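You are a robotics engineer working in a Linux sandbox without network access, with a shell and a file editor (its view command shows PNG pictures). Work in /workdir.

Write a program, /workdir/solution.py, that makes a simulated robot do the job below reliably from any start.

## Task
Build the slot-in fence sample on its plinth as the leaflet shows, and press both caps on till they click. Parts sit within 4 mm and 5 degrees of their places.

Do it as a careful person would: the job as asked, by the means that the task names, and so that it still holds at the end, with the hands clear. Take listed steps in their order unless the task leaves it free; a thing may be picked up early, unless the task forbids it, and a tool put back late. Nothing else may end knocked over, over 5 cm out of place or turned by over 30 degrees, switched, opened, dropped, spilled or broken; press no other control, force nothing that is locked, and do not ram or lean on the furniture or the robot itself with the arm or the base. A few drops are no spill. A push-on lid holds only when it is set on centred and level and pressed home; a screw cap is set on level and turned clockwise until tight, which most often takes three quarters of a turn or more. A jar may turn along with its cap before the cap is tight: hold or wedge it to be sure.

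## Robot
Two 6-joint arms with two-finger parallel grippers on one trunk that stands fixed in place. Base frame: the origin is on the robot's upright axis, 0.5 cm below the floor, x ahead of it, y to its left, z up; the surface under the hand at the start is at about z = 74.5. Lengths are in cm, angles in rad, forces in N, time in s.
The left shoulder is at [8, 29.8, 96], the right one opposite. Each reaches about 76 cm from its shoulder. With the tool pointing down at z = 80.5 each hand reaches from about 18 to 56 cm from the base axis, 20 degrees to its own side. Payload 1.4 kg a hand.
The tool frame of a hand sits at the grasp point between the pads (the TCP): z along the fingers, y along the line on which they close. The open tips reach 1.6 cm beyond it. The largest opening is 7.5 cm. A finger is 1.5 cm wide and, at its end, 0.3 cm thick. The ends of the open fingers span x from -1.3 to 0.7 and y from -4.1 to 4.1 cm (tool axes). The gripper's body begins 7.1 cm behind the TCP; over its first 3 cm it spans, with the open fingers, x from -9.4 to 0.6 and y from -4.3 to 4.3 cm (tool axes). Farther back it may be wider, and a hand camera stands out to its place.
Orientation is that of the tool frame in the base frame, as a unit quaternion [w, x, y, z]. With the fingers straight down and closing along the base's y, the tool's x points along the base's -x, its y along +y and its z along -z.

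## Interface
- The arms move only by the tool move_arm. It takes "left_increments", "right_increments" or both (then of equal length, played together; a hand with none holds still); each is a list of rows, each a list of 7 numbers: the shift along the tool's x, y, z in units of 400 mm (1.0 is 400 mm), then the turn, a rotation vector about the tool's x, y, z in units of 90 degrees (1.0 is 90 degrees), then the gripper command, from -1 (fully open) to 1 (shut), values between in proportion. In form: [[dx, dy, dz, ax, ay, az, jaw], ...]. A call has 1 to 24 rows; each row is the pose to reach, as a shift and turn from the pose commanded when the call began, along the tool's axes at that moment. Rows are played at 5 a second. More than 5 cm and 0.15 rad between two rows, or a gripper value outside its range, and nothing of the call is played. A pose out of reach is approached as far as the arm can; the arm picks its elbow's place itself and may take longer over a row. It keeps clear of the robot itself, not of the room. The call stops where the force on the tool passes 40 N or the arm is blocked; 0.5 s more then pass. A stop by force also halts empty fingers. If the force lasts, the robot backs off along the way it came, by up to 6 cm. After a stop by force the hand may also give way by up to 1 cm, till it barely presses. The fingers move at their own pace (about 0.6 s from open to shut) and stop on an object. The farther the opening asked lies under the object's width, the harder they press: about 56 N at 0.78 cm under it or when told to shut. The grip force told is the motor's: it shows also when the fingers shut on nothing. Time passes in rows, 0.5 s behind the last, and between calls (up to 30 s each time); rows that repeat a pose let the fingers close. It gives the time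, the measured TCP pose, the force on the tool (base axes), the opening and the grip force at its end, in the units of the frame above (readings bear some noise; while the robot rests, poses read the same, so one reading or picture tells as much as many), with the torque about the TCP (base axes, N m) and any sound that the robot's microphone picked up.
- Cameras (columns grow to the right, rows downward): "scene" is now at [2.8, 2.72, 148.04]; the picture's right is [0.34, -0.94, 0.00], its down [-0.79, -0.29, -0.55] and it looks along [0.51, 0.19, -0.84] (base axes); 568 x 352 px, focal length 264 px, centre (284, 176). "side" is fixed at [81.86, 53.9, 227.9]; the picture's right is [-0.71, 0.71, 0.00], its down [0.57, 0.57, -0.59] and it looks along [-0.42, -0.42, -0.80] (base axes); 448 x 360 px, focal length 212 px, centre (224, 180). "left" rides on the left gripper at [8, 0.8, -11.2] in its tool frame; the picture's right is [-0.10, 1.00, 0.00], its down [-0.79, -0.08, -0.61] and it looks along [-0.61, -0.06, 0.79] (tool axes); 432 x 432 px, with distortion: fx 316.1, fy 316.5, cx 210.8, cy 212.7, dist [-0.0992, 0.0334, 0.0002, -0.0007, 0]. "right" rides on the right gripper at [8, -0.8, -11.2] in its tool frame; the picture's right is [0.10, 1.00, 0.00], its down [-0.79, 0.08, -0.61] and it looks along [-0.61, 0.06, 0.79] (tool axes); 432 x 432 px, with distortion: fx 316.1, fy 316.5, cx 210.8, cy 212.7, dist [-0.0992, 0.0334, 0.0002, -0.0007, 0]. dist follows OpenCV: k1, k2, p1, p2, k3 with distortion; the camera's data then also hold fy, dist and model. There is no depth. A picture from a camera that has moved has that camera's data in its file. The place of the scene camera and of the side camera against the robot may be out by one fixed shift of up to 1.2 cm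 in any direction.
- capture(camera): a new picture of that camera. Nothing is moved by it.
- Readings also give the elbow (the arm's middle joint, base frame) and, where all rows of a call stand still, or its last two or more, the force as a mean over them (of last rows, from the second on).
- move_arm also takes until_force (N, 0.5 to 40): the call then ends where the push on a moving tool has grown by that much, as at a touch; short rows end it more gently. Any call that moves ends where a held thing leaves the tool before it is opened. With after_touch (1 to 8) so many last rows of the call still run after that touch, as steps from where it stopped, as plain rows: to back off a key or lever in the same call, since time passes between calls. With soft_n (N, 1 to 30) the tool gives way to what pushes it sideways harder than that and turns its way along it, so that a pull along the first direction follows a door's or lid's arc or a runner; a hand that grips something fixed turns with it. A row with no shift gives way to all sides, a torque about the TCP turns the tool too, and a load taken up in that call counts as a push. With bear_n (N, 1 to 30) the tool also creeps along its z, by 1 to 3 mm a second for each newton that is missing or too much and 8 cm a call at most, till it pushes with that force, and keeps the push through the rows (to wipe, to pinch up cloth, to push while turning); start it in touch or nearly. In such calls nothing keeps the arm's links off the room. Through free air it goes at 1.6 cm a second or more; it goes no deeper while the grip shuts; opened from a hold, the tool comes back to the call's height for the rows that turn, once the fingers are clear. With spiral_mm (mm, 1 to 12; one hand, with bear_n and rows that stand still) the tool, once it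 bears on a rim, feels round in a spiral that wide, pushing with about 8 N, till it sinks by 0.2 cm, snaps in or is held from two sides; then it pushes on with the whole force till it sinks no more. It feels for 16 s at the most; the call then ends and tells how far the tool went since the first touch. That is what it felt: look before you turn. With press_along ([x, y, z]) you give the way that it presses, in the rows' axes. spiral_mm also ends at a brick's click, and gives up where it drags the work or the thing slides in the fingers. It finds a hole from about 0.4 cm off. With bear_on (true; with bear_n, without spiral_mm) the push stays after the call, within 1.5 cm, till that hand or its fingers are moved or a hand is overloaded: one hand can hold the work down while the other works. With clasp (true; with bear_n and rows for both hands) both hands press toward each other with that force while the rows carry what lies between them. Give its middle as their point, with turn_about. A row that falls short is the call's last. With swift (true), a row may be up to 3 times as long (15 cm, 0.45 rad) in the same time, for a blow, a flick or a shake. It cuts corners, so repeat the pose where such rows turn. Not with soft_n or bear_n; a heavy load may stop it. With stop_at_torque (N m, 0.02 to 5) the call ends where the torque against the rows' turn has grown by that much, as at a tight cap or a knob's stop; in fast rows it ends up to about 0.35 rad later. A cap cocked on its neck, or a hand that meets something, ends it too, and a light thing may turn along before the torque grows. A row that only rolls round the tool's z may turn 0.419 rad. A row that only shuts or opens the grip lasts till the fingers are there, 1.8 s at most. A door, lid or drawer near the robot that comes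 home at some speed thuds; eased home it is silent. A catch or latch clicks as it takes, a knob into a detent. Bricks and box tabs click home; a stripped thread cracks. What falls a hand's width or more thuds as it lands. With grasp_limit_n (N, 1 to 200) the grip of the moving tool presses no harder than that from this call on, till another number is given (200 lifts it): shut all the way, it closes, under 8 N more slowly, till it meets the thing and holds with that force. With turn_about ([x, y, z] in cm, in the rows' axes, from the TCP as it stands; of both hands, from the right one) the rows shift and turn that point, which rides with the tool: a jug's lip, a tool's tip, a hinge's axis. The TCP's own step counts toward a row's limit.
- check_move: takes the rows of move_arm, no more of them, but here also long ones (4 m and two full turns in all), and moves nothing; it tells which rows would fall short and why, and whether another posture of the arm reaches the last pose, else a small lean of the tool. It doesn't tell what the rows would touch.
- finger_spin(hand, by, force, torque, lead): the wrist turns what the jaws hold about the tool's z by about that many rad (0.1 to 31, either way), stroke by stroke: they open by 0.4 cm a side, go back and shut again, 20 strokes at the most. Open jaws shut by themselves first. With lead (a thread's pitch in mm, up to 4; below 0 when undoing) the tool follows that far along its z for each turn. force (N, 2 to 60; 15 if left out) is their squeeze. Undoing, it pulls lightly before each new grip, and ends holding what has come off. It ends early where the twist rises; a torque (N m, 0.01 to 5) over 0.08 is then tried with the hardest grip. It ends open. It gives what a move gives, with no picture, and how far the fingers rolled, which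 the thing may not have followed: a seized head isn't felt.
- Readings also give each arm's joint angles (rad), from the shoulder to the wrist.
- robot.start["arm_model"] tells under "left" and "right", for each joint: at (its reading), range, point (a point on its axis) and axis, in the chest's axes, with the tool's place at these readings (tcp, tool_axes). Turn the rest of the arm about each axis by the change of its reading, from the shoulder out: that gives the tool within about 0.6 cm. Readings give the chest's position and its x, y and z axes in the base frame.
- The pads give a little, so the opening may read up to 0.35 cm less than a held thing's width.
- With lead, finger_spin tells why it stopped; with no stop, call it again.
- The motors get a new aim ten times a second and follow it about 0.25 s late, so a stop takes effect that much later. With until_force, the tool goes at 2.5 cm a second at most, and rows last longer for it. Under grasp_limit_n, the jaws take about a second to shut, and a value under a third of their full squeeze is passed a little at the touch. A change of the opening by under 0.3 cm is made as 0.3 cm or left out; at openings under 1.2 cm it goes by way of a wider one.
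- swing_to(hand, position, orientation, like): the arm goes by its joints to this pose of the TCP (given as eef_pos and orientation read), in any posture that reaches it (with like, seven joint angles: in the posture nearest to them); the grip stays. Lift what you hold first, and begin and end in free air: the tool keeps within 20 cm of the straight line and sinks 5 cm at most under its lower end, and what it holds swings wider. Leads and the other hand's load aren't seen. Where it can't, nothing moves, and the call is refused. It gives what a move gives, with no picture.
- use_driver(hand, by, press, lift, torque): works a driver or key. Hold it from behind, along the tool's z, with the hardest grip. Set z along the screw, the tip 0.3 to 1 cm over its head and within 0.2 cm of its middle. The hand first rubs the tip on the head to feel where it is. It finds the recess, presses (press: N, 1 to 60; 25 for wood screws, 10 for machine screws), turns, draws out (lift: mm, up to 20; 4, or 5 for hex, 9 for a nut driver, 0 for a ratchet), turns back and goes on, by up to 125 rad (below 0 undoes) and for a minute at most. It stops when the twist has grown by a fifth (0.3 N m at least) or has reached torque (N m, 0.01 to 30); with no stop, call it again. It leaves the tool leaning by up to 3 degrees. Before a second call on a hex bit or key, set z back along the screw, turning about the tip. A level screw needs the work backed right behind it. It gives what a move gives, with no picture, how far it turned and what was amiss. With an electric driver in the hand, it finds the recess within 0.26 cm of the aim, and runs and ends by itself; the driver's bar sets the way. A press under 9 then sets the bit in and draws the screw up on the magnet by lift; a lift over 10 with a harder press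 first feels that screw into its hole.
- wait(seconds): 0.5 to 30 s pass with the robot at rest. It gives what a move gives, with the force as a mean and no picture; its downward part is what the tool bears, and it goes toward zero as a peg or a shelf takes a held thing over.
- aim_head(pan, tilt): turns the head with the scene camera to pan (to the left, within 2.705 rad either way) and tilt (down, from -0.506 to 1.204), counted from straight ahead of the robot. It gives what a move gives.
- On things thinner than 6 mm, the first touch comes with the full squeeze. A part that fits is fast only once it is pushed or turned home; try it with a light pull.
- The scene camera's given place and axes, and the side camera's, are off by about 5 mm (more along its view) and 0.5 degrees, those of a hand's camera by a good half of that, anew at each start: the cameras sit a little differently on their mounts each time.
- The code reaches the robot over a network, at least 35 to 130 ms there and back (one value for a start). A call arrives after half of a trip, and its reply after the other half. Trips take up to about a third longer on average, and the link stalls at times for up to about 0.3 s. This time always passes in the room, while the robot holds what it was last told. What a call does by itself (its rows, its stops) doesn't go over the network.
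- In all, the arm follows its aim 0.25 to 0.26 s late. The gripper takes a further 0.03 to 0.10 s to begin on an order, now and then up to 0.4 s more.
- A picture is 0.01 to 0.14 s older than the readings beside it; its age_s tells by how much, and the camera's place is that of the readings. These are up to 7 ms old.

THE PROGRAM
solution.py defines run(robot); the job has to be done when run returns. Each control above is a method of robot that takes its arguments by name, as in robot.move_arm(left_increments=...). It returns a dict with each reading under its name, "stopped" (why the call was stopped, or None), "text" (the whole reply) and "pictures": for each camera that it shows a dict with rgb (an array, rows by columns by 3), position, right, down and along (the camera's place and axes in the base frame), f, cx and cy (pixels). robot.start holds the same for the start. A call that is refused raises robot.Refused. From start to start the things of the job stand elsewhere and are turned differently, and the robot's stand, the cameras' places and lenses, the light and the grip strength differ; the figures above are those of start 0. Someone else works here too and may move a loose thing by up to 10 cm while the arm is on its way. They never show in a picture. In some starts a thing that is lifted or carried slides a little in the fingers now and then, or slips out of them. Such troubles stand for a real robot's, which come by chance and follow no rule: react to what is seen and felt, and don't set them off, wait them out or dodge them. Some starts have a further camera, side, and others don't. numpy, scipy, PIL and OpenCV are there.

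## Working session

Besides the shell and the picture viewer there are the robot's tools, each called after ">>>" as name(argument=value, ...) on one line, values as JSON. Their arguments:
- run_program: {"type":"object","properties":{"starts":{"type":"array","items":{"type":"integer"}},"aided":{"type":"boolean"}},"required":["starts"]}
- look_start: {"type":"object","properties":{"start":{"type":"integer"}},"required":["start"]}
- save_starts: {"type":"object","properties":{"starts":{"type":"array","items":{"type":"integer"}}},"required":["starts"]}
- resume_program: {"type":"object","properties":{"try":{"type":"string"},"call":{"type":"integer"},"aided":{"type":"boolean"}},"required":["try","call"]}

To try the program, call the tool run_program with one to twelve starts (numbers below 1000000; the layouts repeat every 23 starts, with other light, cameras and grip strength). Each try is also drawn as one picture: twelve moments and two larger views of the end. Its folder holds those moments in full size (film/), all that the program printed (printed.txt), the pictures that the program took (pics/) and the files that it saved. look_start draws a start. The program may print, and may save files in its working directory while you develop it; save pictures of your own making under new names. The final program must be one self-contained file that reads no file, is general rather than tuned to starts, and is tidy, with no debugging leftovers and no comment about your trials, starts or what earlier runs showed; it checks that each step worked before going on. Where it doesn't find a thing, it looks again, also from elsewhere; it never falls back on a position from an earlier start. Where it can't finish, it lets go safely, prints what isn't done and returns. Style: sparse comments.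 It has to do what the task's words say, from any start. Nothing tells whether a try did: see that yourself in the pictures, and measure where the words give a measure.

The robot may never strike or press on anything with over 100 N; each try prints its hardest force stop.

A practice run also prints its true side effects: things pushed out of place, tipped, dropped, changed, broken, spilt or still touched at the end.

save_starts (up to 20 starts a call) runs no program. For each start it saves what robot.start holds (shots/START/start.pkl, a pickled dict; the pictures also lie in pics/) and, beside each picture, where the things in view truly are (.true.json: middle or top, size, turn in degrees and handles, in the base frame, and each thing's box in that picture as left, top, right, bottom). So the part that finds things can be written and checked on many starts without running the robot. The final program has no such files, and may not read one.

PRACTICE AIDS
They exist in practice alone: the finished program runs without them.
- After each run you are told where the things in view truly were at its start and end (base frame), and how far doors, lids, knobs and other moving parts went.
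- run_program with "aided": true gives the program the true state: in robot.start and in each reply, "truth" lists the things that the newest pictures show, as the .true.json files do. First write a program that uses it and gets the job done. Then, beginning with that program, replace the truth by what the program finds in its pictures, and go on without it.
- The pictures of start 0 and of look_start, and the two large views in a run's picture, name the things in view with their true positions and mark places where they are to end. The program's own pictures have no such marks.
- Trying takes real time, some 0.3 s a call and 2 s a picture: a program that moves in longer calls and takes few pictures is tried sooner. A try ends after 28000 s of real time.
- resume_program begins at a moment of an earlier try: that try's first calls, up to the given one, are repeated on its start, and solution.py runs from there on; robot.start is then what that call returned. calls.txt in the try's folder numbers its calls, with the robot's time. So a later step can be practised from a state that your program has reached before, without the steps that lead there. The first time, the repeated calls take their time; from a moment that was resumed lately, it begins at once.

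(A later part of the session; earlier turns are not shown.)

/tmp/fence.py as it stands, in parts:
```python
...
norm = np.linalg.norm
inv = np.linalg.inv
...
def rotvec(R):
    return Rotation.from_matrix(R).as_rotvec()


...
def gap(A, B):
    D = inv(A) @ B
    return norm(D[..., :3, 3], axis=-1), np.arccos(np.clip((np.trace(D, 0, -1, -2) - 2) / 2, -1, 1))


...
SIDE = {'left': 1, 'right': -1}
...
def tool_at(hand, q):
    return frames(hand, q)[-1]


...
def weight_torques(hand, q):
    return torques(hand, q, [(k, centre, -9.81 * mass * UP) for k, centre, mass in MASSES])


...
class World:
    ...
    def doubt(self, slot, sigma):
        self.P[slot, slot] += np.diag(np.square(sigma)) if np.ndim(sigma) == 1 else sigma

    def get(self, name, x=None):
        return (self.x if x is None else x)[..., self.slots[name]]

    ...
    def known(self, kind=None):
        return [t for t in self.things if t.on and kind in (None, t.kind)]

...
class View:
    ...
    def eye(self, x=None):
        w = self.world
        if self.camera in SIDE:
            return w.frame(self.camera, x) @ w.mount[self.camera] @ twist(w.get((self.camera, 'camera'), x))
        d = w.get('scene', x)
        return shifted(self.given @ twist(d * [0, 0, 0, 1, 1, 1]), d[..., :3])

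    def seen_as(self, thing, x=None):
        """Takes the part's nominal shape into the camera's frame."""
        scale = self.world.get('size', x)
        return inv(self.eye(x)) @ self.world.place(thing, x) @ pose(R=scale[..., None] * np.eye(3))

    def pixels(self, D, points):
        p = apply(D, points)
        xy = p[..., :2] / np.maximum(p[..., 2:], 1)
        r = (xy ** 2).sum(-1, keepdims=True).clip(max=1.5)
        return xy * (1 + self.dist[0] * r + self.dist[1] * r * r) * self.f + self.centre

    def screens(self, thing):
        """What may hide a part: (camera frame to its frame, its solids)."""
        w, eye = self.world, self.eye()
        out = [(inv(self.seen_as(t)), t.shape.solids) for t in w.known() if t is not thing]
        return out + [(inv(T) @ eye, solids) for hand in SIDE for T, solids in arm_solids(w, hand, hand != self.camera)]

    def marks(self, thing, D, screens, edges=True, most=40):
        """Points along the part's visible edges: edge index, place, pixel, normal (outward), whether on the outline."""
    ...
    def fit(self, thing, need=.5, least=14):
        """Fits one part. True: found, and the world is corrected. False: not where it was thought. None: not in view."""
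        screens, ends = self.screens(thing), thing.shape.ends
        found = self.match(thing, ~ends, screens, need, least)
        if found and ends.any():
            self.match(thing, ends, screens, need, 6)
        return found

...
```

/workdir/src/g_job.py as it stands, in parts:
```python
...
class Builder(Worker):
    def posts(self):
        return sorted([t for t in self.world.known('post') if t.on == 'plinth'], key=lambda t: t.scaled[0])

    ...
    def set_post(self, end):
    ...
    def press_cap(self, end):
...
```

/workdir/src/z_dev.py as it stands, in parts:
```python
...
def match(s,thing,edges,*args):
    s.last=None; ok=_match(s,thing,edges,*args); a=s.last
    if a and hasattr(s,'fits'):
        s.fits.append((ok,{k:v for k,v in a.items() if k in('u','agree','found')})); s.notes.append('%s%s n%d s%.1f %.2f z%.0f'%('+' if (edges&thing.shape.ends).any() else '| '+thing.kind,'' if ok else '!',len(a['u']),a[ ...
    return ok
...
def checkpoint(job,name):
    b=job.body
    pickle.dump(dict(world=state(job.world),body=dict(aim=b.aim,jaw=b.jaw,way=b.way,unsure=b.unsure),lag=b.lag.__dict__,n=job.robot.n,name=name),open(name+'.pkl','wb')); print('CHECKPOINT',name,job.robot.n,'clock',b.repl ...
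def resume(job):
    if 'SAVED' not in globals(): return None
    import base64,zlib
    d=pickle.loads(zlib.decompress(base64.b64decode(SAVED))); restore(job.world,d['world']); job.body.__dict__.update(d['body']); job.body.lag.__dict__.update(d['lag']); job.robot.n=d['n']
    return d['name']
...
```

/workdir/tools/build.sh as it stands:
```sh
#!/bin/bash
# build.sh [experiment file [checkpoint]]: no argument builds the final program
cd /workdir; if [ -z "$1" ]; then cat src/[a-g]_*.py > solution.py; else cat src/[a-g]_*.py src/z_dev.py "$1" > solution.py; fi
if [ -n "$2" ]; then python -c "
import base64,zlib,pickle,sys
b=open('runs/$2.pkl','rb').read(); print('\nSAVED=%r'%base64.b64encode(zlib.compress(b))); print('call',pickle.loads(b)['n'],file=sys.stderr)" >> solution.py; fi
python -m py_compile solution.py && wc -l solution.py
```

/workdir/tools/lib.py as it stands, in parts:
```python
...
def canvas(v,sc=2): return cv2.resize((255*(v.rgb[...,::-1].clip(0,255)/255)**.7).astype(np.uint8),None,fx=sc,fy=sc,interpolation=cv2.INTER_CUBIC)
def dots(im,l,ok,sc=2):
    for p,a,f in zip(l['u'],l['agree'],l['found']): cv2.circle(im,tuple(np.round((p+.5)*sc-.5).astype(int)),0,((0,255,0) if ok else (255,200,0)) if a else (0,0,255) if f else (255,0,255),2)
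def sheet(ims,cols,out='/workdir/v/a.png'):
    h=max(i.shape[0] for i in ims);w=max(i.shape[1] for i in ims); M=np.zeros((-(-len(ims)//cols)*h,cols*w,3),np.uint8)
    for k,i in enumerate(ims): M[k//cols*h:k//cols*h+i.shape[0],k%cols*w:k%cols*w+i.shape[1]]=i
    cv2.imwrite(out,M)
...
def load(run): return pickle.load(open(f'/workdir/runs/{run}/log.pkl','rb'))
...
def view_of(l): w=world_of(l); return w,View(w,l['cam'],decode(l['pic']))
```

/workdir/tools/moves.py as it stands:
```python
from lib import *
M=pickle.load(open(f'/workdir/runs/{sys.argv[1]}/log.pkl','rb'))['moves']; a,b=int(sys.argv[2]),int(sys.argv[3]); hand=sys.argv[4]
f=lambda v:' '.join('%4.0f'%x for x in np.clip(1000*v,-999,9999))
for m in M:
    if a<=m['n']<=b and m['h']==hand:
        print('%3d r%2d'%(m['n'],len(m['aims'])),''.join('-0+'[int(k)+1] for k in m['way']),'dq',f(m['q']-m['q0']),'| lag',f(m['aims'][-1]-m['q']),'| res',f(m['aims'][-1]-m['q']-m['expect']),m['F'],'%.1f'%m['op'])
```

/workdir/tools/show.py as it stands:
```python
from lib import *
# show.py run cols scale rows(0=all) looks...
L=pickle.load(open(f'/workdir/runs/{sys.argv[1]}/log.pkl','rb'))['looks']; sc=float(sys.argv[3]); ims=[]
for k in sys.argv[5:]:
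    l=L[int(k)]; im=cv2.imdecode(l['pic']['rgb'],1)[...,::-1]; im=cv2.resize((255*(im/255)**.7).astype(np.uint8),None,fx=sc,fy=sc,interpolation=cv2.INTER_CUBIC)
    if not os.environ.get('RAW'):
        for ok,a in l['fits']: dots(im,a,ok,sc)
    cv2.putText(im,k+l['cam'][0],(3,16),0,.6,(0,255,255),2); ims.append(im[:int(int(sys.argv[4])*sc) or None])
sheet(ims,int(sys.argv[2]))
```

>>> resume_program(try="013_start0", call=85, aided=true)

```text
start 0: the program ran to its end; ended at 192 s after 3 calls; force stops 0; side effects: none; picture: runs/019_start0/film.png
truly, at the start (base frame, cm): fence plinth middle [53.3, 24.2, 77.2], turned -76.0 degrees; grooved post middle [53.1, 55.9, 85.7], turned -74.0 degrees; grooved post middle [61.6, -1.1, 85.7], turned -93.0 degrees; fence rail middle [35.7, 51.8, 75.4], turned -75.0 degrees; larch slat middle [38.4, -7.5, 76.0], turned -94.0 degrees; larch slat middle [21.1, 42.3, 76.0], turned -49.0 degrees; larch slat middle [57.0, -5.5, 76.0], turned -76.0 degrees; teal slat middle [41.3, 51.5, 76.0], turned -85.0 degrees; larch slat middle [45.7, 58.6, 76.0], turned -79.0 degrees; fence rail middle [51.9, -10.5, 75.4], turned -83.0 degrees; pyramid cap middle [36.6, 24.5, 75.6], turned -101.0 degrees; pyramid cap middle [41.7, 14.3, 75.6], turned -83.0 degrees; fence sample leaflet middle [70.4, 33.5, 86.8], turned -73.0 degrees
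truly, at the end (base frame, cm): fence plinth middle [53.3, 24.2, 77.2], turned -76.0 degrees; grooved post middle [50.7, 34.7, 88.4], turned -76.0 degrees; grooved post middle [45.6, 15.3, 76.5], turned -161.0 degrees; fence rail middle [35.7, 51.8, 75.4], turned -75.0 degrees; larch slat middle [38.4, -7.5, 76.0], turned -94.0 degrees; larch slat middle [21.1, 42.3, 76.0], turned -49.0 degrees; larch slat middle [57.0, -5.5, 76.0], turned -76.0 degrees; teal slat middle [41.3, 51.5, 76.0], turned -85.0 degrees; larch slat middle [45.7, 58.6, 76.0], turned -79.0 degrees; fence rail middle [51.9, -10.5, 75.4], turned -83.0 degrees; pyramid cap middle [34.7, 24.6, 75.6], turned -94.0 degrees; pyramid cap middle [37.3, 13.2, 75.6], turned -102.0 degrees; fence sample leaflet middle [70.4, 33.5, 86.8], turned -73.0 degrees
fetch cap [36.6  24.5  75.86] cost 0.18 left tip -0 None
  look 0 @ 88 l | plinth n179 s2.2 0.60 z1 | cap! n87 s5.6 0.31 z6
Traceback (most recent call last):
  File "solution.py", line 1324, in run
    try: experiment(job)
         ~~~~~~~~~~^^^^^
  File "solution.py", line 1344, in experiment
    job.press_cap(sx); checkpoint(job,'cap%d'%sx)
    ~~~~~~~~~~~~~^^^^
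  File "solution.py", line 1233, in press_cap
    fitting, hand = self.insert(cap, fittings, [w.size * CAP_DEPTH], views, .2), cap.on
                    ~~~~~~~~~~~^^^^^^^^^^^^^^^^^^^^^^^^^^^^^^^^^^^^^^^^^^^^^^^^
  File "solution.py", line 1169, in insert
    fitting, ahead = self.bring(thing, fittings, depths)
                     ~~~~~~~~~~^^^^^^^^^^^^^^^^^^^^^^^^^
  File "solution.py", line 1132, in bring
    self.fetch(thing, courses)
    ~~~~~~~~~~^^^^^^^^^^^^^^^^
  File "solution.py", line 1074, in fetch
    self.pick(thing, *how)
    ~~~~~~~~~^^^^^^^^^^^^^
  File "solution.py", line 1037, in pick
    self.take(thing, hand, hold, width, (far[last], 5 if thing.kind == 'post' else 4), tip)
    ~~~~~~~~~^^^^^^^^^^^^^^^^^^^^^^^^^^^^^^^^^^^^^^^^^^^^^^^^^^^^^^^^^^^^^^^^^^^^^^^^^^^^^^
  File "solution.py", line 1020, in take
    raise Trouble(f'the {thing.kind} is not where it was')
<run_path>.Trouble: the cap is not where it was
```

```bash
cd /workdir && cat runs/019_start0/printed.txt | cut -c1-200 | head -90
```

```text
fetch cap [36.6  24.5  75.86] cost 0.18 left tip -0 None
  look 0 @ 88 l | plinth n179 s2.2 0.60 z1 | cap! n87 s5.6 0.31 z6
Traceback (most recent call last):
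  File "solution.py", line 1324, in run
    try: experiment(job)
         ~~~~~~~~~~^^^^^
  File "solution.py", line 1344, in experiment
    job.press_cap(sx); checkpoint(job,'cap%d'%sx)
    ~~~~~~~~~~~~~^^^^
  File "solution.py", line 1233, in press_cap
    fitting, hand = self.insert(cap, fittings, [w.size * CAP_DEPTH], views, .2), cap.on
                    ~~~~~~~~~~~^^^^^^^^^^^^^^^^^^^^^^^^^^^^^^^^^^^^^^^^^^^^^^^^
  File "solution.py", line 1169, in insert
    fitting, ahead = self.bring(thing, fittings, depths)
                     ~~~~~~~~~~^^^^^^^^^^^^^^^^^^^^^^^^^
  File "solution.py", line 1132, in bring
    self.fetch(thing, courses)
    ~~~~~~~~~~^^^^^^^^^^^^^^^^
  File "solution.py", line 1074, in fetch
    self.pick(thing, *how)
    ~~~~~~~~~^^^^^^^^^^^^^
  File "solution.py", line 1037, in pick
    self.take(thing, hand, hold, width, (far[last], 5 if thing.kind == 'post' else 4), tip)
    ~~~~~~~~~^^^^^^^^^^^^^^^^^^^^^^^^^^^^^^^^^^^^^^^^^^^^^^^^^^^^^^^^^^^^^^^^^^^^^^^^^^^^^^
  File "solution.py", line 1020, in take
    raise Trouble(f'the {thing.kind} is not where it was')
<run_path>.Trouble: the cap is not where it was
```

```bash
cd /workdir && head -5 runs/019_start0/calls.txt | cut -c1-200; paste <(cut -c1-70 runs/013_start0/calls.txt | sed -n 36,90p) <(cut -c1-110 runs/019_start0/calls.txt | sed -n 36,90p) | awk 'NR%3==0'; grep -i -e stop -e left\ the runs/019_start0/calls.txt | head; ls runs/019_start0/pics | tr '\n' ' ' | sed 's/[0-9]*_[a-z]*.json//g'
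```

```text
1 0.8 s swing_to
2 4.2 s move_arm
3 4.9 s swing_to
4 9.5 s move_arm
5 9.6 s capture
38 74.8 s capture	38 74.8 s capture
41 85.6 s move_arm	41 85.6 s move_arm
44 87.5 s capture	44 87.5 s capture
47 92.2 s move_arm	47 92.2 s move_arm
50 102.0 s move_arm	50 102.0 s move_arm
53 112.2 s move_arm	53 112.2 s move_arm
56 118.3 s capture	56 118.3 s capture
59 125.7 s move_arm	59 125.7 s move_arm
62 134.5 s move_arm	62 134.5 s move_arm
65 140.0 s move_arm	65 140.0 s move_arm
68 143.1 s move_arm	68 143.1 s move_arm
71 148.1 s move_arm	71 148.1 s move_arm
74 155.0 s capture	74 155.0 s capture
77 168.6 s move_arm	77 168.6 s move_arm
80 176.1 s move_arm	80 175.9 s move_arm
83 184.4 s move_arm	83 184.2 s move_arm
86 193.5 s move_arm	86 188.6 s move_arm
89 198.8 s move_arm	
 112_right.png  115_left.png 
```

View /workdir/runs/019_start0/film.png

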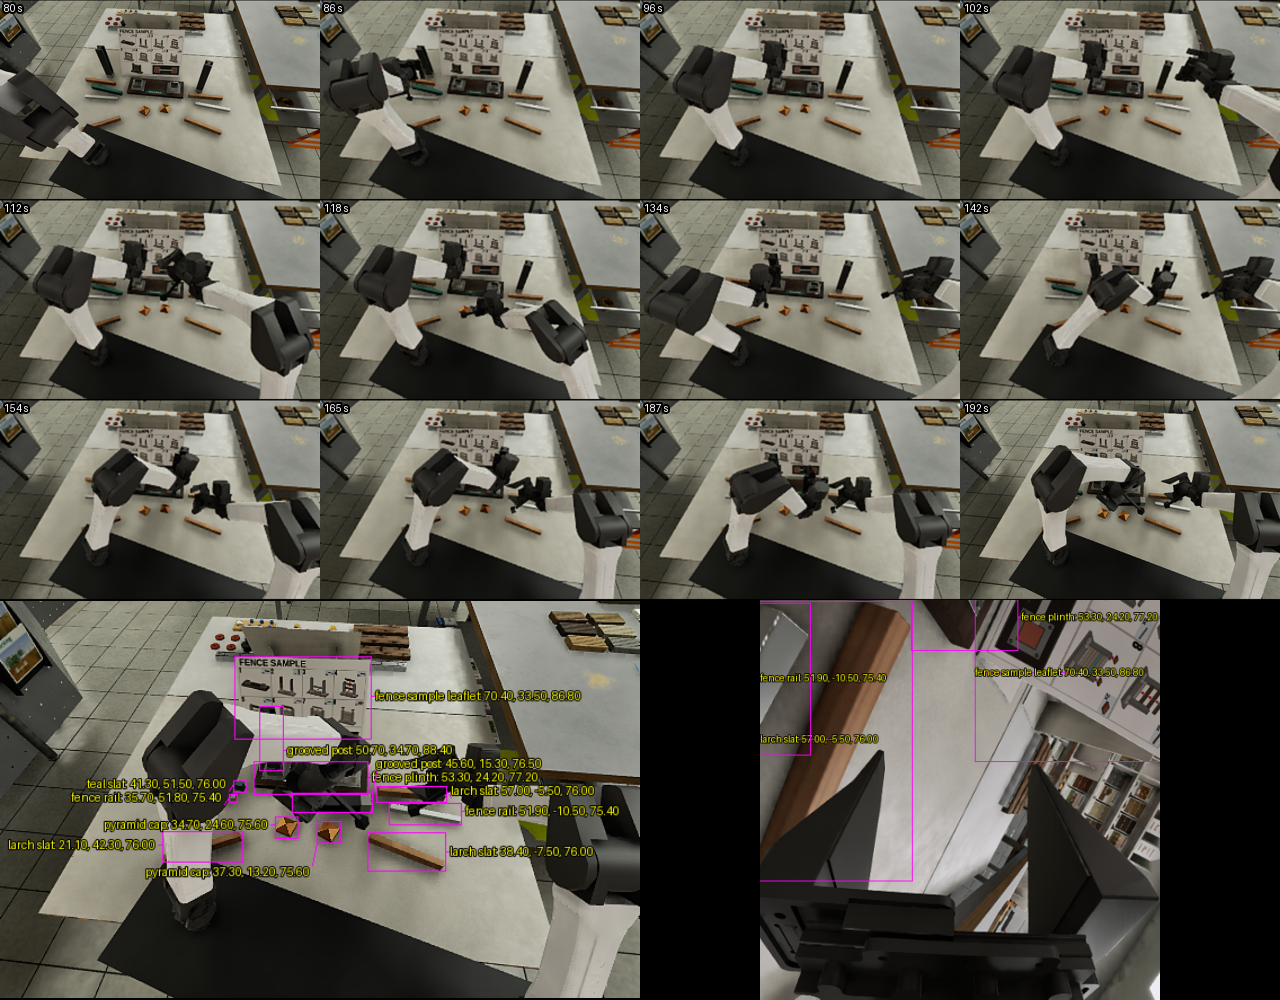

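```bash
cd /workdir && cat > src/x6.py <<'EOF'
REPEAT={'cap':[6,6],'post':[3,3]}
def experiment(job):
    w,body=job.world,job.body
    resume(job)
    for sx in (-1,1)[len(job.posts()):]:
        job.set_post(sx); checkpoint(job,'post%d'%sx)
    for sx in (-1,1):
        job.press_cap(sx); checkpoint(job,'cap%d'%sx)
EOF
tools/build.sh src/x6.py 010_start0/cal
```

```text
1348 solution.pycall 40
```

>>> resume_program(try="010_start0", call=40, aided=true)

```text
start 0: the program ran to its end; ended at 608 s after 228 calls; force stops 0; side effects: slot cap1 is still touched; picture: runs/020_start0/film.png
truly, at the start (base frame, cm): fence plinth middle [53.3, 24.2, 77.2], turned -76.0 degrees; grooved post middle [53.1, 55.9, 85.7], turned -74.0 degrees; grooved post middle [61.6, -1.1, 85.7], turned -93.0 degrees; fence rail middle [35.7, 51.8, 75.4], turned -75.0 degrees; larch slat middle [38.4, -7.5, 76.0], turned -94.0 degrees; larch slat middle [21.1, 42.3, 76.0], turned -49.0 degrees; larch slat middle [57.0, -5.5, 76.0], turned -76.0 degrees; teal slat middle [41.3, 51.5, 76.0], turned -85.0 degrees; larch slat middle [45.7, 58.6, 76.0], turned -79.0 degrees; fence rail middle [51.9, -10.5, 75.4], turned -83.0 degrees; pyramid cap middle [36.6, 24.5, 75.6], turned -101.0 degrees; pyramid cap middle [41.7, 14.3, 75.6], turned -83.0 degrees; fence sample leaflet middle [70.4, 33.5, 86.8], turned -73.0 degrees
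truly, at the end (base frame, cm): fence plinth middle [53.3, 24.2, 77.2], turned -76.0 degrees; grooved post middle [50.8, 34.7, 88.4], turned -75.0 degrees; grooved post middle [55.9, 13.7, 88.4], turned -76.0 degrees; fence rail middle [35.7, 51.8, 75.4], turned -75.0 degrees; larch slat middle [38.4, -7.5, 76.0], turned -94.0 degrees; larch slat middle [21.1, 42.3, 76.0], turned -49.0 degrees; larch slat middle [57.0, -5.5, 76.0], turned -76.0 degrees; teal slat middle [41.3, 51.5, 76.0], turned -85.0 degrees; larch slat middle [45.7, 58.6, 76.0], turned -79.0 degrees; fence rail middle [51.9, -10.5, 75.4], turned -83.0 degrees; pyramid cap middle [50.8, 34.7, 99.9], turned -165.0 degrees; pyramid cap middle [55.9, 13.6, 102.0], turned 14.0 degrees; fence sample leaflet middle [70.4, 33.5, 86.8], turned -73.0 degrees
s0.2 0.96 z0 | post! n91 s0.2 0.39 z0 | cap n66 s1.9 0.93 z3
     seen off mm [ 4.59 -0.29  1.07] deg [-0.8  -1.32 -0.26]
 try 5 err [-1.7  2.4  2.6 -0.4 -0.4  0.8] off mm [2.84 2.12 0.39] deg [-0.79 -0.2   0.66]
  look 41 @ 236 r | plinth n56 s0.1 0.96 z0 | post! n91 s0.2 0.30 z0 | cap n67 s1.9 0.93 z1
     seen off mm [2.34 1.81 0.15] deg [-0.69 -0.13  0.69]
  look 42 @ 240 r | plinth n56 s0.1 0.96 z0 | post n91 s0.2 0.96 z1 + n91 s0.2 0.86 z1 | cap n73 s3.3 0.89 z1
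     moved off mm [ 0.05 -0.35  1.17] deg [-0.24 -0.35  0.04]
DEPTH -0.20761355825574412 off mm [ 2.   -2.54  2.08] deg [-0.82 -1.41 -0.21]
  look 43 @ 243 r | plinth n56 s0.1 0.96 z0 | post! n91 s0.2 0.28 z0 | cap n65 s1.2 0.91 z4
low [-1. -1.  0.] grip left [ 0.64 -0.01 -0.77 -0.67  0.16  0.6 ]
  look 44 @ 248 r | plinth n115 s1.7 0.97 z3 | post n51 s0.5 0.69 z1 + n9 s0.3 1.00 z0 | post n98 s0.8 0.91 z0 + n42 s0.6 0.72 z0 | cap n41 s2.8 0.83 z1
  obs off mm [ 0.79 -0.09  0.31] deg [-0.1  -0.57 -0.01]
  look 45 @ 251 r | plinth n184 s2.0 1.00 z3 | post n113 s0.7 0.97 z2 + n86 s0.4 0.91 z3 | cap n67 s1.0 0.88 z0
  obs off mm [ 0.08  0.4  -0.07] deg [-0.15  0.13 -0.4 ]
DEPTH -0.009166749992076006 off mm [-0.49 -2.24  0.09] deg [-0.63 -0.83 -0.22]
  look 46 @ 254 r | plinth n186 s0.2 1.00 z0 | post n111 s0.3 0.57 z0 + n23 s0.2 1.00 z0 | cap n47 s1.0 0.93 z1
low [-1. -1.  0.] grip left [ 0.64 -0.   -0.77 -0.74  0.18  0.59]
  look 47 @ 261 r | plinth n76 s1.3 0.94 z0 | post n52 s0.5 0.74 z0 + n9 s0.4 1.00 z0 | post n75 s0.8 0.98 z1 + n31 s0.6 0.87 z0 | cap n52 s2.5 0.91 z0
  obs off mm [ 0.47  0.51 -0.33] deg [ 0.02 -0.21 -0.1 ]
  look 48 @ 264 r | post n102 s1.6 0.97 z2 + n77 s1.9 0.92 z0 | cap n62 s1.1 0.79 z0
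  obs off mm [ 0.02 -0.05  0.01] deg [-0.01  0.07 -0.08]
DEPTH -0.12921512074498764 off mm [ 0.94 -2.31  1.29] deg [-0.75 -1.38 -0.08]
  look 49 @ 267 r | post! n87 s0.3 0.40 z0 | cap n28 s1.1 0.92 z2
Traceback (most recent call last):
  File "solution.py", line 1324, in run
    try: experiment(job)
         ~~~~~~~~~~^^^^^
  File "solution.py", line 1346, in experiment
    job.press_cap(sx); checkpoint(job,'cap%d'%sx)
    ~~~~~~~~~~~~~^^^^
  File "solution.py", line 1233, in press_cap
    fitting, hand = self.insert(cap, fittings, [w.size * CAP_DEPTH], views, .2), cap.on
                    ~~~~~~~~~~~^^^^^^^^^^^^^^^^^^^^^^^^^^^^^^^^^^^^^^^^^^^^^^^^
  File "solution.py", line 1178, in insert
    raise Trouble(f'the {thing.kind} does not go in')
<run_path>.Trouble: the cap does not go in
```

```bash
cd /workdir && cat runs/020_start0/printed.txt | sed 's/| plinth[^|]*//' | cut -c1-200 | head -64
```

```text
fetch post [53.1  55.9  85.82] cost 0.16 left tip -0 None
  look 0 @ 42 l | post n70 s6.8 1.00 z5 + n17 s7.4 1.00 z0
  look 1 @ 44 l | post n61 s6.0 0.89 z1
  took post left off [-0.1   0.19  0.18] opening 3.9 3.8277330172648436
low [1. 1. 0.] grip left [ 0.    0.94 -0.35 -0.   -0.11  0.35]
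  look 2 @ 52 r | post n69 s5.1 1.00 z2 + n55 s6.6 0.93 z1
  obs off mm [1.13 1.06 0.68] deg [ 0.35  0.64 -1.06]
 try 0 err [-2.2 -0.6 -1.4 -0.3 -0.5 -0.1] off mm [ -3.17   1.46 -24.96] deg [ 0.26 -0.44 -0.05]
 try 1 err [-0.3  0.6 -2.5  0.8 -0.8 -0.7] off mm [ -3.52   0.37 -27.71] deg [ 1.22 -0.29 -0.6 ]
 try 2 err [-0.1 -0.6 -2.3 -0.5 -0.1  0.3] off mm [ -1.23   3.53 -22.76] deg [0.64 0.45 0.4 ]
  look 3 @ 73 r | post n72 s3.1 0.98 z0 + n55 s3.8 0.96 z3
     moved off mm [ 0.31 -0.15 -4.13] deg [ 0.34 -0.13 -0.01]
DEPTH 2.352482460935235 off mm [ -1.15   1.93 -23.52] deg [ 0.68  0.46 -0.17]
down off mm [-1.15  1.93  4.03] deg [ 0.68  0.46 -0.17]
  look 4 @ 77 r | post n73 s1.5 0.93 z1 + n27 s0.5 1.00 z0
end true [50.7, 34.7, 88.4] y-76.0 t0
CHECKPOINT post-1 77 clock 177.9 real 103
fetch post [61.6 -1.1 85.9] cost 0.04 left tip -0 None
  look 5 @ 80 l | post n71 s7.2 0.97 z7 + n16 s6.4 0.94 z0
  look 6 @ 82 l | post n63 s6.6 0.94 z1
  took post left off [0.08 0.05 0.03] opening 3.9 3.837796745304281
low [1. 1. 0.] grip left [-0.    0.98 -0.17  0.   -0.04  0.32]
  look 7 @ 89 r | post n71 s5.5 0.91 z5 + n61 s6.5 1.00 z0
  obs off mm [ 1.56  2.39 -1.19] deg [-0.22  0.06 -0.37]
 try 0 err [ 1.   2.1 -1.3 -0.1 -0.6  0.8] off mm [ -0.04   4.81 -24.87] deg [ 0.33 -0.32  0.63]
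 try 1 err [ 0.8 -2.3  2.9  0.3 -0.   0.2] off mm [  1.02  -1.82 -22.37] deg [0.6  0.28 0.07]
 try 2 err [ 1.5  1.7 -1.1 -0.2  0.3  0.1] off mm [  1.68   3.62 -25.56] deg [0.22 0.47 0.03]
  look 8 @ 110 r | post n71 s3.4 0.91 z1 + n61 s3.7 1.00 z1
     moved off mm [-0.06 -0.59  1.38] deg [ 0.65  0.18 -0.04]
DEPTH 2.249864928050698 off mm [ -0.41   2.17 -22.5 ] deg [ 0.63 -0.08 -0.1 ]
down off mm [-0.41  2.17  5.13] deg [ 0.63 -0.08 -0.1 ]
  look 9 @ 114 r | post n79 s1.6 0.88 z0 + n29 s0.5 1.00 z0
end true [55.9, 13.7, 88.4] y-76.0 t0
CHECKPOINT post1 114 clock 272.1 real 216
fetch cap [36.6  24.5  75.79] cost 0.18 left tip -0 None
  look 10 @ 116 l | cap n86 s5.7 1.00 z3
  look 11 @ 118 l | cap n115 s5.4 0.87 z0
  took cap left off [-0.    0.18  0.05] opening 4.54 4.630350657949354
low [ 1. -1.  0.] grip left [-0.5  -0.   -0.87  0.45  0.    0.64]
  look 12 @ 126 r | post n107 s2.2 0.54 z1 + n54 s2.3 0.62 z3 | cap! n60 s4.6 0.44 z9
  obs off mm [-0.52  0.63  0.01] deg [-0.32 -0.18  0.27]
  look 13 @ 129 r | post n89 s2.8 1.00 z1 + n25 s3.1 1.00 z1 | cap n84 s5.7 0.94 z3
  obs off mm [ 1.76  0.67 -2.  ] deg [ 0.27 -0.19 -1.14]
 try 0 err [-0.3  1.8  1.5 -0.5  0.5  0.3] off mm [-1.63  1.26 -5.77] deg [-0.29 -0.61  0.15]
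  look 14 @ 132 r | post n88 s0.4 0.93 z1 | cap n66 s1.9 0.77 z7
     seen off mm [-2.85  0.31 -6.43] deg [-0.29 -0.84 -0.1 ]
 try 1 err [-2.5 -1.3  2.7  0.4  0.2  0.6] off mm [ 2.07  0.06 -6.49] deg [0.07 0.38 0.12]
  look 15 @ 138 r | post n89 s0.3 0.97 z1 | cap n67 s2.0 0.75 z4
     seen off mm [ 2.14 -0.94 -6.55] deg [ 0.02  0.29 -0.06]
 try 2 err [ 1.5  1.8 -0.7 -0.  -0.  -0.7] off mm [-1.23  1.53 -6.63] deg [ 0.13  0.31 -0.7 ]
  look 16 @ 144 r | post n89 s0.3 0.98 z0 | cap n66 s1.9 0.71 z3
     seen off mm [-0.85  0.64 -6.68] deg [ 0.08  0.1  -0.79]
  look 17 @ 148 r | post n90 s0.3 1.00 z1 + n25 s0.7 1.00 z2 | cap n81 s3.4 0.93 z1
     moved off mm [1.07 0.21 0.32] deg [-0.05  0.49  0.03]
 try 3 err [-1.5 -0.  -2.2  0.5 -0.5 -0.5] off mm [ 0.2   0.2  -6.84] deg [ 0.82  0.88 -0.8 ]
  look 18 @ 151 r | post n88 s0.2 0.98 z0 | cap n65 s1.9 0.80 z4
     seen off mm [ 0.05 -0.79 -6.23] deg [ 0.82  0.6  -0.83]
 try 4 err [ 2.5  1.9  1.1 -0.1 -0.   0.8] off mm [-3.71  3.45  1.74] deg [0.21 1.24 0.77]
  look 19 @ 157 r | post! n92 s0.2 0.34 z0 | cap n64 s1.9 0.80 z2
     seen off mm [-4.36  2.64  1.33] deg [0.2  0.94 0.84]
 try 5 err [0.6 0.4 2.1 0.4 0.5 0.4] off mm [ 0.94  0.44 -6.46] deg [-0.65 -0.07  0.35]
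  look 20 @ 162 r | post n88 s0.2 1.00 z0 | cap n66 s1.9 0.71 z0
     seen off mm [ 1.38  0.41 -6.57] deg [-0.63 -0.43  0.36]
  look 21 @ 166 r | post n91 s0.2 1.00 z0 + n25 s0.4 1.00 z1 | cap n81 s3.4 0.91 z1
```

```bash
cd /workdir && cat runs/020_start0/printed.txt | tail -n +65 | grep -v -e '^  look' -e '^$' | cut -c1-220 | head -64; cd tools;  python show.py 020_start0 3 1.4 330 12 13 14 19 28 43
```

```text
     moved off mm [0.69 0.31 0.55] deg [0.02 1.02 0.07]
DEPTH 0.5880667125518926 off mm [-0.75  0.33 -5.88] deg [-0.24  0.2  -0.32]
CHECKPOINT capon-1 168 clock 398.4 real 381
0 off mm [-0.07 -0.28 -6.45] deg [-0.08  0.04 -0.21] true [51.0, 34.8, 100.0] y-165.0 t0 [1.1, 1.0, 1.5] , tilt: [0.353, 0.991]
5 off mm [ 0.71 -0.63 -7.29] deg [ 0.09 -0.2  -0.  ] true [51.0, 34.7, 100.0] y-165.0 t0 [-0.8, -0.3, 7.8] , tilt: [0.353, 0.991]
10 off mm [ 0.95 -0.27 -7.79] deg [ 0.   -0.27 -0.39] true [51.0, 34.7, 100.0] y-165.0 t0 [-1.2, 0.4, 11.8] , tilt: [0.353, 0.991]
   ! 175 None {'heard': 'snap'}
15 off mm [ 2.19 -0.86 -8.73] deg [-0.12 -0.6  -0.09] true [50.9, 34.7, 99.9] y-165.0 t0 [-1.8, 1.5, 16.9] , tilt: [0.353, 0.991]
heard: snap
20 off mm [  3.17  -0.55 -11.74] deg [-0.21 -1.21 -0.17] true [50.9, 34.7, 99.9] y-165.0 t0 [-2.3, 0.2, 20.3] , tilt: [0.353, 0.991]
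25 off mm [  5.67  -0.97 -14.31] deg [-0.27 -1.61 -0.19] true [50.8, 34.7, 99.9] y-165.0 t0 [-0.1, 0.1, 22.5] , tilt: [0.353, 0.991]
30 off mm [  5.43  -1.2  -17.56] deg [-0.38 -2.05 -0.05] true [50.8, 34.7, 99.9] y-165.0 t0 [-2.3, 1.7, 21.6] , tilt: [0.353, 0.991]
pull off mm [ 1.6  -1.24 -8.02] deg [-0.1  -0.34 -0.35] true [50.9, 34.6, 99.9] y-165.0 t0 [-2.5, -0.3, -2.2]
end off mm [ 0.64  0.47 -7.82] deg [-0.25 -0.15 -1.46] true [50.8, 34.7, 99.9] y-165.0 t0 [([50.8, 34.7, 88.4], -75.0, 0, [77.2, 99.6]), ([55.9, 13.7, 88.4], -76.0, 0, [77.2, 99.6])] [([53.3, 24.2, 77.2], -76.0, 0, [74.5
CHECKPOINT cap-1 187 clock 414.7 real 408
fetch cap [41.7 14.3 75.7] cost 0.14 left tip -0 None
  took cap left off [ 0.04  0.2  -0.01] opening 4.55 4.63433843237328
low [-1. -1.  0.] grip left [ 0.64  0.   -0.77 -0.66 -0.    0.6 ]
  obs off mm [ 0.44 -0.12 -1.45] deg [-0.11  0.09 -0.26]
  obs off mm [-0.21 -3.11  0.11] deg [0.47 0.16 0.36]
 try 0 err [ 0.3 -1.1  0.4  0.4 -0.4  0.7] off mm [-2.16  0.85 -6.14] deg [ 0.14 -0.42  0.76]
     seen off mm [-2.07  0.34 -5.42] deg [ 0.27 -0.63  0.91]
 try 1 err [ 0.3  0.6  2.3  0.8  0.5 -0.8] off mm [ 0.45  2.74 -4.87] deg [ 0.96 -0.81 -0.64]
     seen off mm [ 0.44  1.42 -5.26] deg [ 0.9  -0.81 -0.71]
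 try 2 err [ 1.4 -1.5 -2.6  0.6  0.8  0.4] off mm [-1.74 -1.06 -6.97] deg [ 1.19 -1.3   0.29]
     seen off mm [-1.71 -0.39 -5.49] deg [ 1.28 -1.16  0.4 ]
     moved off mm [ 0.48 -0.36  0.05] deg [-0.21 -0.64 -0.  ]
 try 3 err [-0.3  1.2  2.   0.3 -0.8 -0.5] off mm [ 0.29  1.48 -5.75] deg [-0.54 -0.45 -0.45]
     seen off mm [ 0.26  1.33 -5.99] deg [-0.48 -0.38 -0.47]
 try 4 err [-1.1  1.9 -2.5 -0.   0.2 -0.2] off mm [4.19 0.66 1.12] deg [-0.79 -1.7  -0.23]
     seen off mm [ 4.59 -0.29  1.07] deg [-0.8  -1.32 -0.26]
 try 5 err [-1.7  2.4  2.6 -0.4 -0.4  0.8] off mm [2.84 2.12 0.39] deg [-0.79 -0.2   0.66]
     seen off mm [2.34 1.81 0.15] deg [-0.69 -0.13  0.69]
     moved off mm [ 0.05 -0.35  1.17] deg [-0.24 -0.35  0.04]
DEPTH -0.20761355825574412 off mm [ 2.   -2.54  2.08] deg [-0.82 -1.41 -0.21]
low [-1. -1.  0.] grip left [ 0.64 -0.01 -0.77 -0.67  0.16  0.6 ]
  obs off mm [ 0.79 -0.09  0.31] deg [-0.1  -0.57 -0.01]
  obs off mm [ 0.08  0.4  -0.07] deg [-0.15  0.13 -0.4 ]
DEPTH -0.009166749992076006 off mm [-0.49 -2.24  0.09] deg [-0.63 -0.83 -0.22]
low [-1. -1.  0.] grip left [ 0.64 -0.   -0.77 -0.74  0.18  0.59]
  obs off mm [ 0.47  0.51 -0.33] deg [ 0.02 -0.21 -0.1 ]
  obs off mm [ 0.02 -0.05  0.01] deg [-0.01  0.07 -0.08]
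DEPTH -0.12921512074498764 off mm [ 0.94 -2.31  1.29] deg [-0.75 -1.38 -0.08]
Traceback (most recent call last):
  File "solution.py", line 1324, in run
    try: experiment(job)
         ~~~~~~~~~~^^^^^
  File "solution.py", line 1346, in experiment
    job.press_cap(sx); checkpoint(job,'cap%d'%sx)
    ~~~~~~~~~~~~~^^^^
  File "solution.py", line 1233, in press_cap
    fitting, hand = self.insert(cap, fittings, [w.size * CAP_DEPTH], views, .2), cap.on
                    ~~~~~~~~~~~^^^^^^^^^^^^^^^^^^^^^^^^^^^^^^^^^^^^^^^^^^^^^^^^
  File "solution.py", line 1178, in insert
    raise Trouble(f'the {thing.kind} does not go in')
<run_path>.Trouble: the cap does not go in
```

View /workdir/v/a.png

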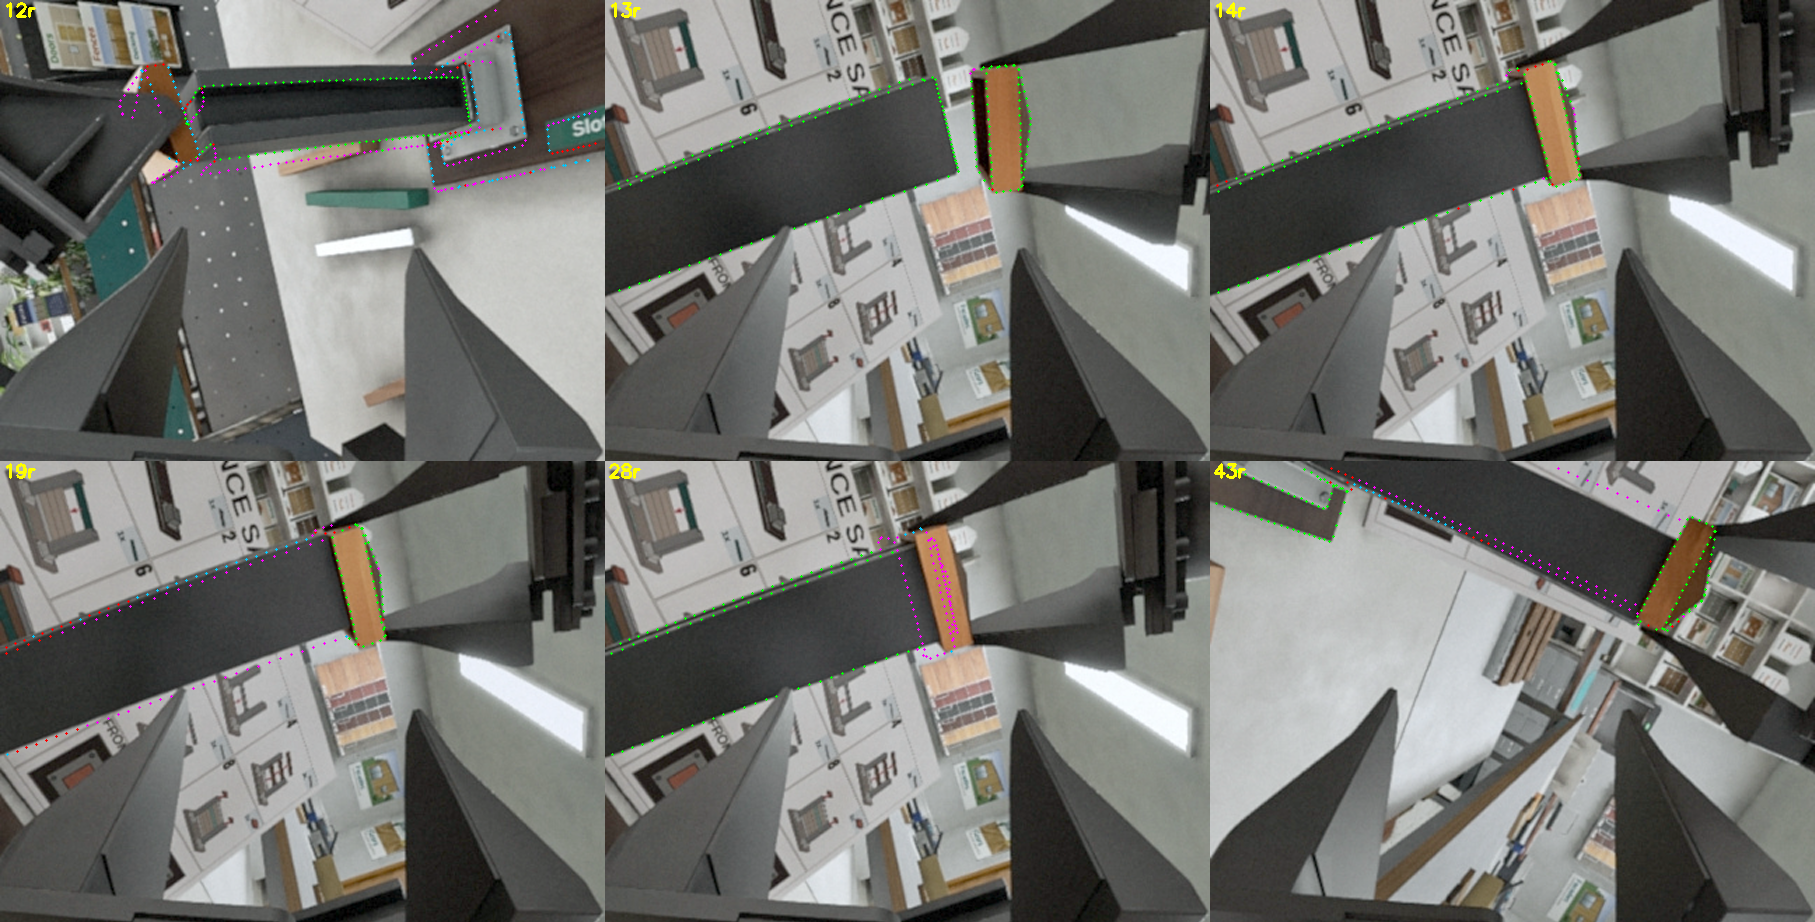

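```bash
cd /workdir/tools; export OMP_NUM_THREADS=1; python moves.py 020_start0 120 130 right; cat > q4.py <<'EOF'
from lib import *
L=load(sys.argv[1])['looks']; ims=[]
for k in map(int,sys.argv[2:]):
    w,v=view_of(L[k]); h=v.camera; print(k,h,'q',w.q[h],'age',L[k]['pic'].get('age_s'),'tau',weight_torques(h,w.q[h]))
    print('  given vs readings',gap(v.given,tool_at(h,w.q[h])@w.mount[h]))
    s=w.slots[h,'slop']; w.doubt(s,[.01,.01,.01,.03,.03,.03]); x0=w.x.copy(); E=v.eye(); im=canvas(v,1.5)
    for t in [w.plinth]+[t for t in w.known() if t.on!='table']:
        v.last=None; ok=v.match(t,~t.shape.ends,v.screens(t),.5,14)
        if v.last: dots(im,v.last,ok,1.5); print('  ',t.kind,ok,v.last['support'])
    D=inv(E)@v.eye(); print('  slop',1000*(w.x-x0)[s],'eye',D[:3,3],np.degrees(rotvec(D[:3,:3]))); ims.append(im)
sheet(ims,3)
EOF
python q4.py 020_start0 12 13
```

```text
125 r33 -+-++- dq  544 -440  322 -398  501 -999 | lag   -2   18  -23   18   13   -5 | res    1    4  -13   14    5    0 [-2.6, -3.4, -0.7] 7.5
128 r34 ++--++ dq  219  628 -188 -999 1023 3482 | lag    3   17  -14   -9    8    6 | res   -1    1   -4    1   -0    0 [-2.0, -3.5, 1.0] 7.5
12 right q [ 0.942  0.63   1.312  0.087  1.342 -1.709] age 0.097 tau [ 0.    12.057  7.112  1.589 -0.003  0.112]
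  given vs readings (np.float64(0.06639243833404868), np.float64(0.004230439963119396))
   plinth True 0.9811320754716981
   post True 0.9859154929577465
   cap True 0.5277777777777778
  slop [ 8.617 -0.858 -3.848 15.153 -0.886 -0.89 ] eye [-0.119  0.262  0.444] [-0.636  0.498  0.219]
13 right q [ 1.161  1.258  1.124 -1.14   2.365  1.773] age 0.096 tau [ 0.    14.188  6.202  1.448  0.087 -0.109]
  given vs readings (np.float64(0.1113509257644094), np.float64(0.008188592232943355))
   post True 1.0
   cap True 0.9777777777777777
  slop [-2.728  2.397 -3.753 -8.659 -4.569 -9.676] eye [0.028 0.001 0.124] [0.13  0.48  0.113]
```

```bash
cd /workdir/tools; export OMP_NUM_THREADS=1; cat > q5.py <<'EOF'
from lib import *
np.set_printoptions(precision=2)
for run in sys.argv[1:]:
  G=load(run); last={}
  for k,l in enumerate(G['looks']):
    w,v=view_of(l); h=v.camera
    if h not in SIDE or norm(w.q[h]-last.get(h,0))<.01: continue
    last[h]=w.q[h]; t=w.plinth; D0=v.seen_as(t); e,pts,u0,n,_=v.marks(t,D0,v.screens(t))
    if len(e)<50: continue
    s=w.slots[h,'slop']; w.doubt(s,[.01,.01,.01,.02,.02,.02]); x0=w.x.copy()
    ok=v.fit(t); du=v.pixels(v.seen_as(t),pts)-u0
    m=[m for m in G['moves'] if m['h']==h and m['n']<=l['n']]; res=1000*(m[-1]['aims'][-1]-m[-1]['q']-m[-1]['expect']) if m else 0*u0[0]
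    print(run[:3],k,h[0],ok,'%.2f'%v.last['support'],'px %.1f'%norm(du,axis=1).mean(),'q',w.q[h],'res',np.round(res).astype(int))
EOF
python q5.py 016_start0 020_start0 | sort -k7 -n -r | head -24; python q5.py 016_start0 020_start0 | awk '{print $7}' | sort -n | tr '\n' ' '
```

```text
016 12 r True 0.91 px 10.3 q [0.3  1.35 0.73 0.26 0.38 1.1 ] res [-1 -2  6  9  4 -6]
020 12 r True 0.98 px 7.9 q [ 0.94  0.63  1.31  0.09  1.34 -1.71] res [  1   4 -13  14   5   0]
016 13 r True 0.97 px 6.6 q [ 0.4   0.91  1.57 -0.25  0.9   1.28] res [ 1 -1 -3  1  0 -2]
020 34 r True 0.96 px 6.0 q [ 0.68  0.26  2.02 -0.33  1.74  1.41] res [ 1 -1  5 -4 -1  3]
020 32 l True 0.94 px 5.4 q [ 0.15  0.49  2.08  0.33  0.89 -1.2 ] res [-1 -4  4 -5  0 -2]
020 33 r True 0.95 px 4.7 q [ 0.48  0.59  1.17  0.38  0.8  -1.07] res [ 0  1 -1 10 -1 -5]
016 3 r True 0.94 px 4.6 q [ 1.02  0.96  1.51 -0.4   1.5  -1.71] res [ 0  1 -7 10  1 -3]
020 7 r True 0.98 px 4.1 q [0.4  1.07 0.99 0.48 0.84 1.12] res [-2  5 -1  1 -1 -3]
020 2 r True 0.82 px 3.8 q [ 0.77  1.16  1.1  -0.15  1.02  1.94] res [-3  1  1 14 -5 -2]
020 31 l True 0.97 px 2.6 q [ 0.07  0.42  2.03  0.5   0.88 -1.3 ] res [-1 -2  2  3  1  1]
016 4 r True 0.89 px 2.5 q [ 0.99  1.09  1.3  -0.39  1.74  1.92] res [2 1 0 5 5 3]
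016 29 r True 0.88 px 2.4 q [ 1.    1.22  1.61 -1.47  2.17  1.61] res [ 0  2 -5 -7  3 -2]
016 24 l True 0.92 px 2.3 q [-0.25 -0.01  1.64  0.82  1.02 -1.74] res [ 3  2 -2  5  6  3]
020 11 l True 0.92 px 1.9 q [0.4  0.43 2.09 0.73 2.07 1.82] res [ 0 -1  0 -5 -1  0]
016 37 r True 0.97 px 1.9 q [ 1.06  1.22  1.5  -1.28  2.25  1.57] res [ 0 -1  4  2  0 -4]
016 44 l True 0.98 px 1.8 q [-0.49 -0.16  2.02  0.65  0.67 -1.96] res [ 3  0  3 -8 -4  6]
016 20 r True 0.82 px 1.8 q [0.57 0.72 1.39 0.43 0.64 0.89] res [-1  5  1 -4  4  3]
020 45 r True 1.00 px 1.7 q [ 0.59  0.21  2.21 -0.55  1.38  1.79] res [ 0  3 -2  0 -3 -2]
020 44 r True 0.94 px 1.6 q [ 0.55  0.46  1.36  0.3   0.99 -1.33] res [-1  2 -1  3 -2 -6]
016 45 r True 0.70 px 1.3 q [ 0.95  1.03  1.77 -1.32  2.13  1.58] res [ 1  0  4 -8  0  2]
016 35 l True 1.00 px 1.1 q [-0.58  0.01  1.89  0.59  0.77  0.82] res [ 1 -3  1 -4  2  3]
020 10 l True 0.87 px 0.8 q [0.52 0.35 1.85 1.12 2.05 1.98] res [ 0  0  0 -1 -2 -5]
020 47 r True 0.94 px 0.7 q [ 0.47  0.52  1.23  0.51  0.83 -1.29] res [-2  1 -1  3  2  0]
016 21 r True 0.98 px 0.2 q [0.63 0.75 1.41 0.31 0.67 0.98] res [ 1  7 -1  3 -3 -4]
0.2 0.7 0.8 1.1 1.3 1.6 1.7 1.8 1.8 1.9 1.9 2.3 2.4 2.5 2.6 3.8 4.1 4.6 4.7 5.4 6.0 6.6 7.9 10.3 
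```

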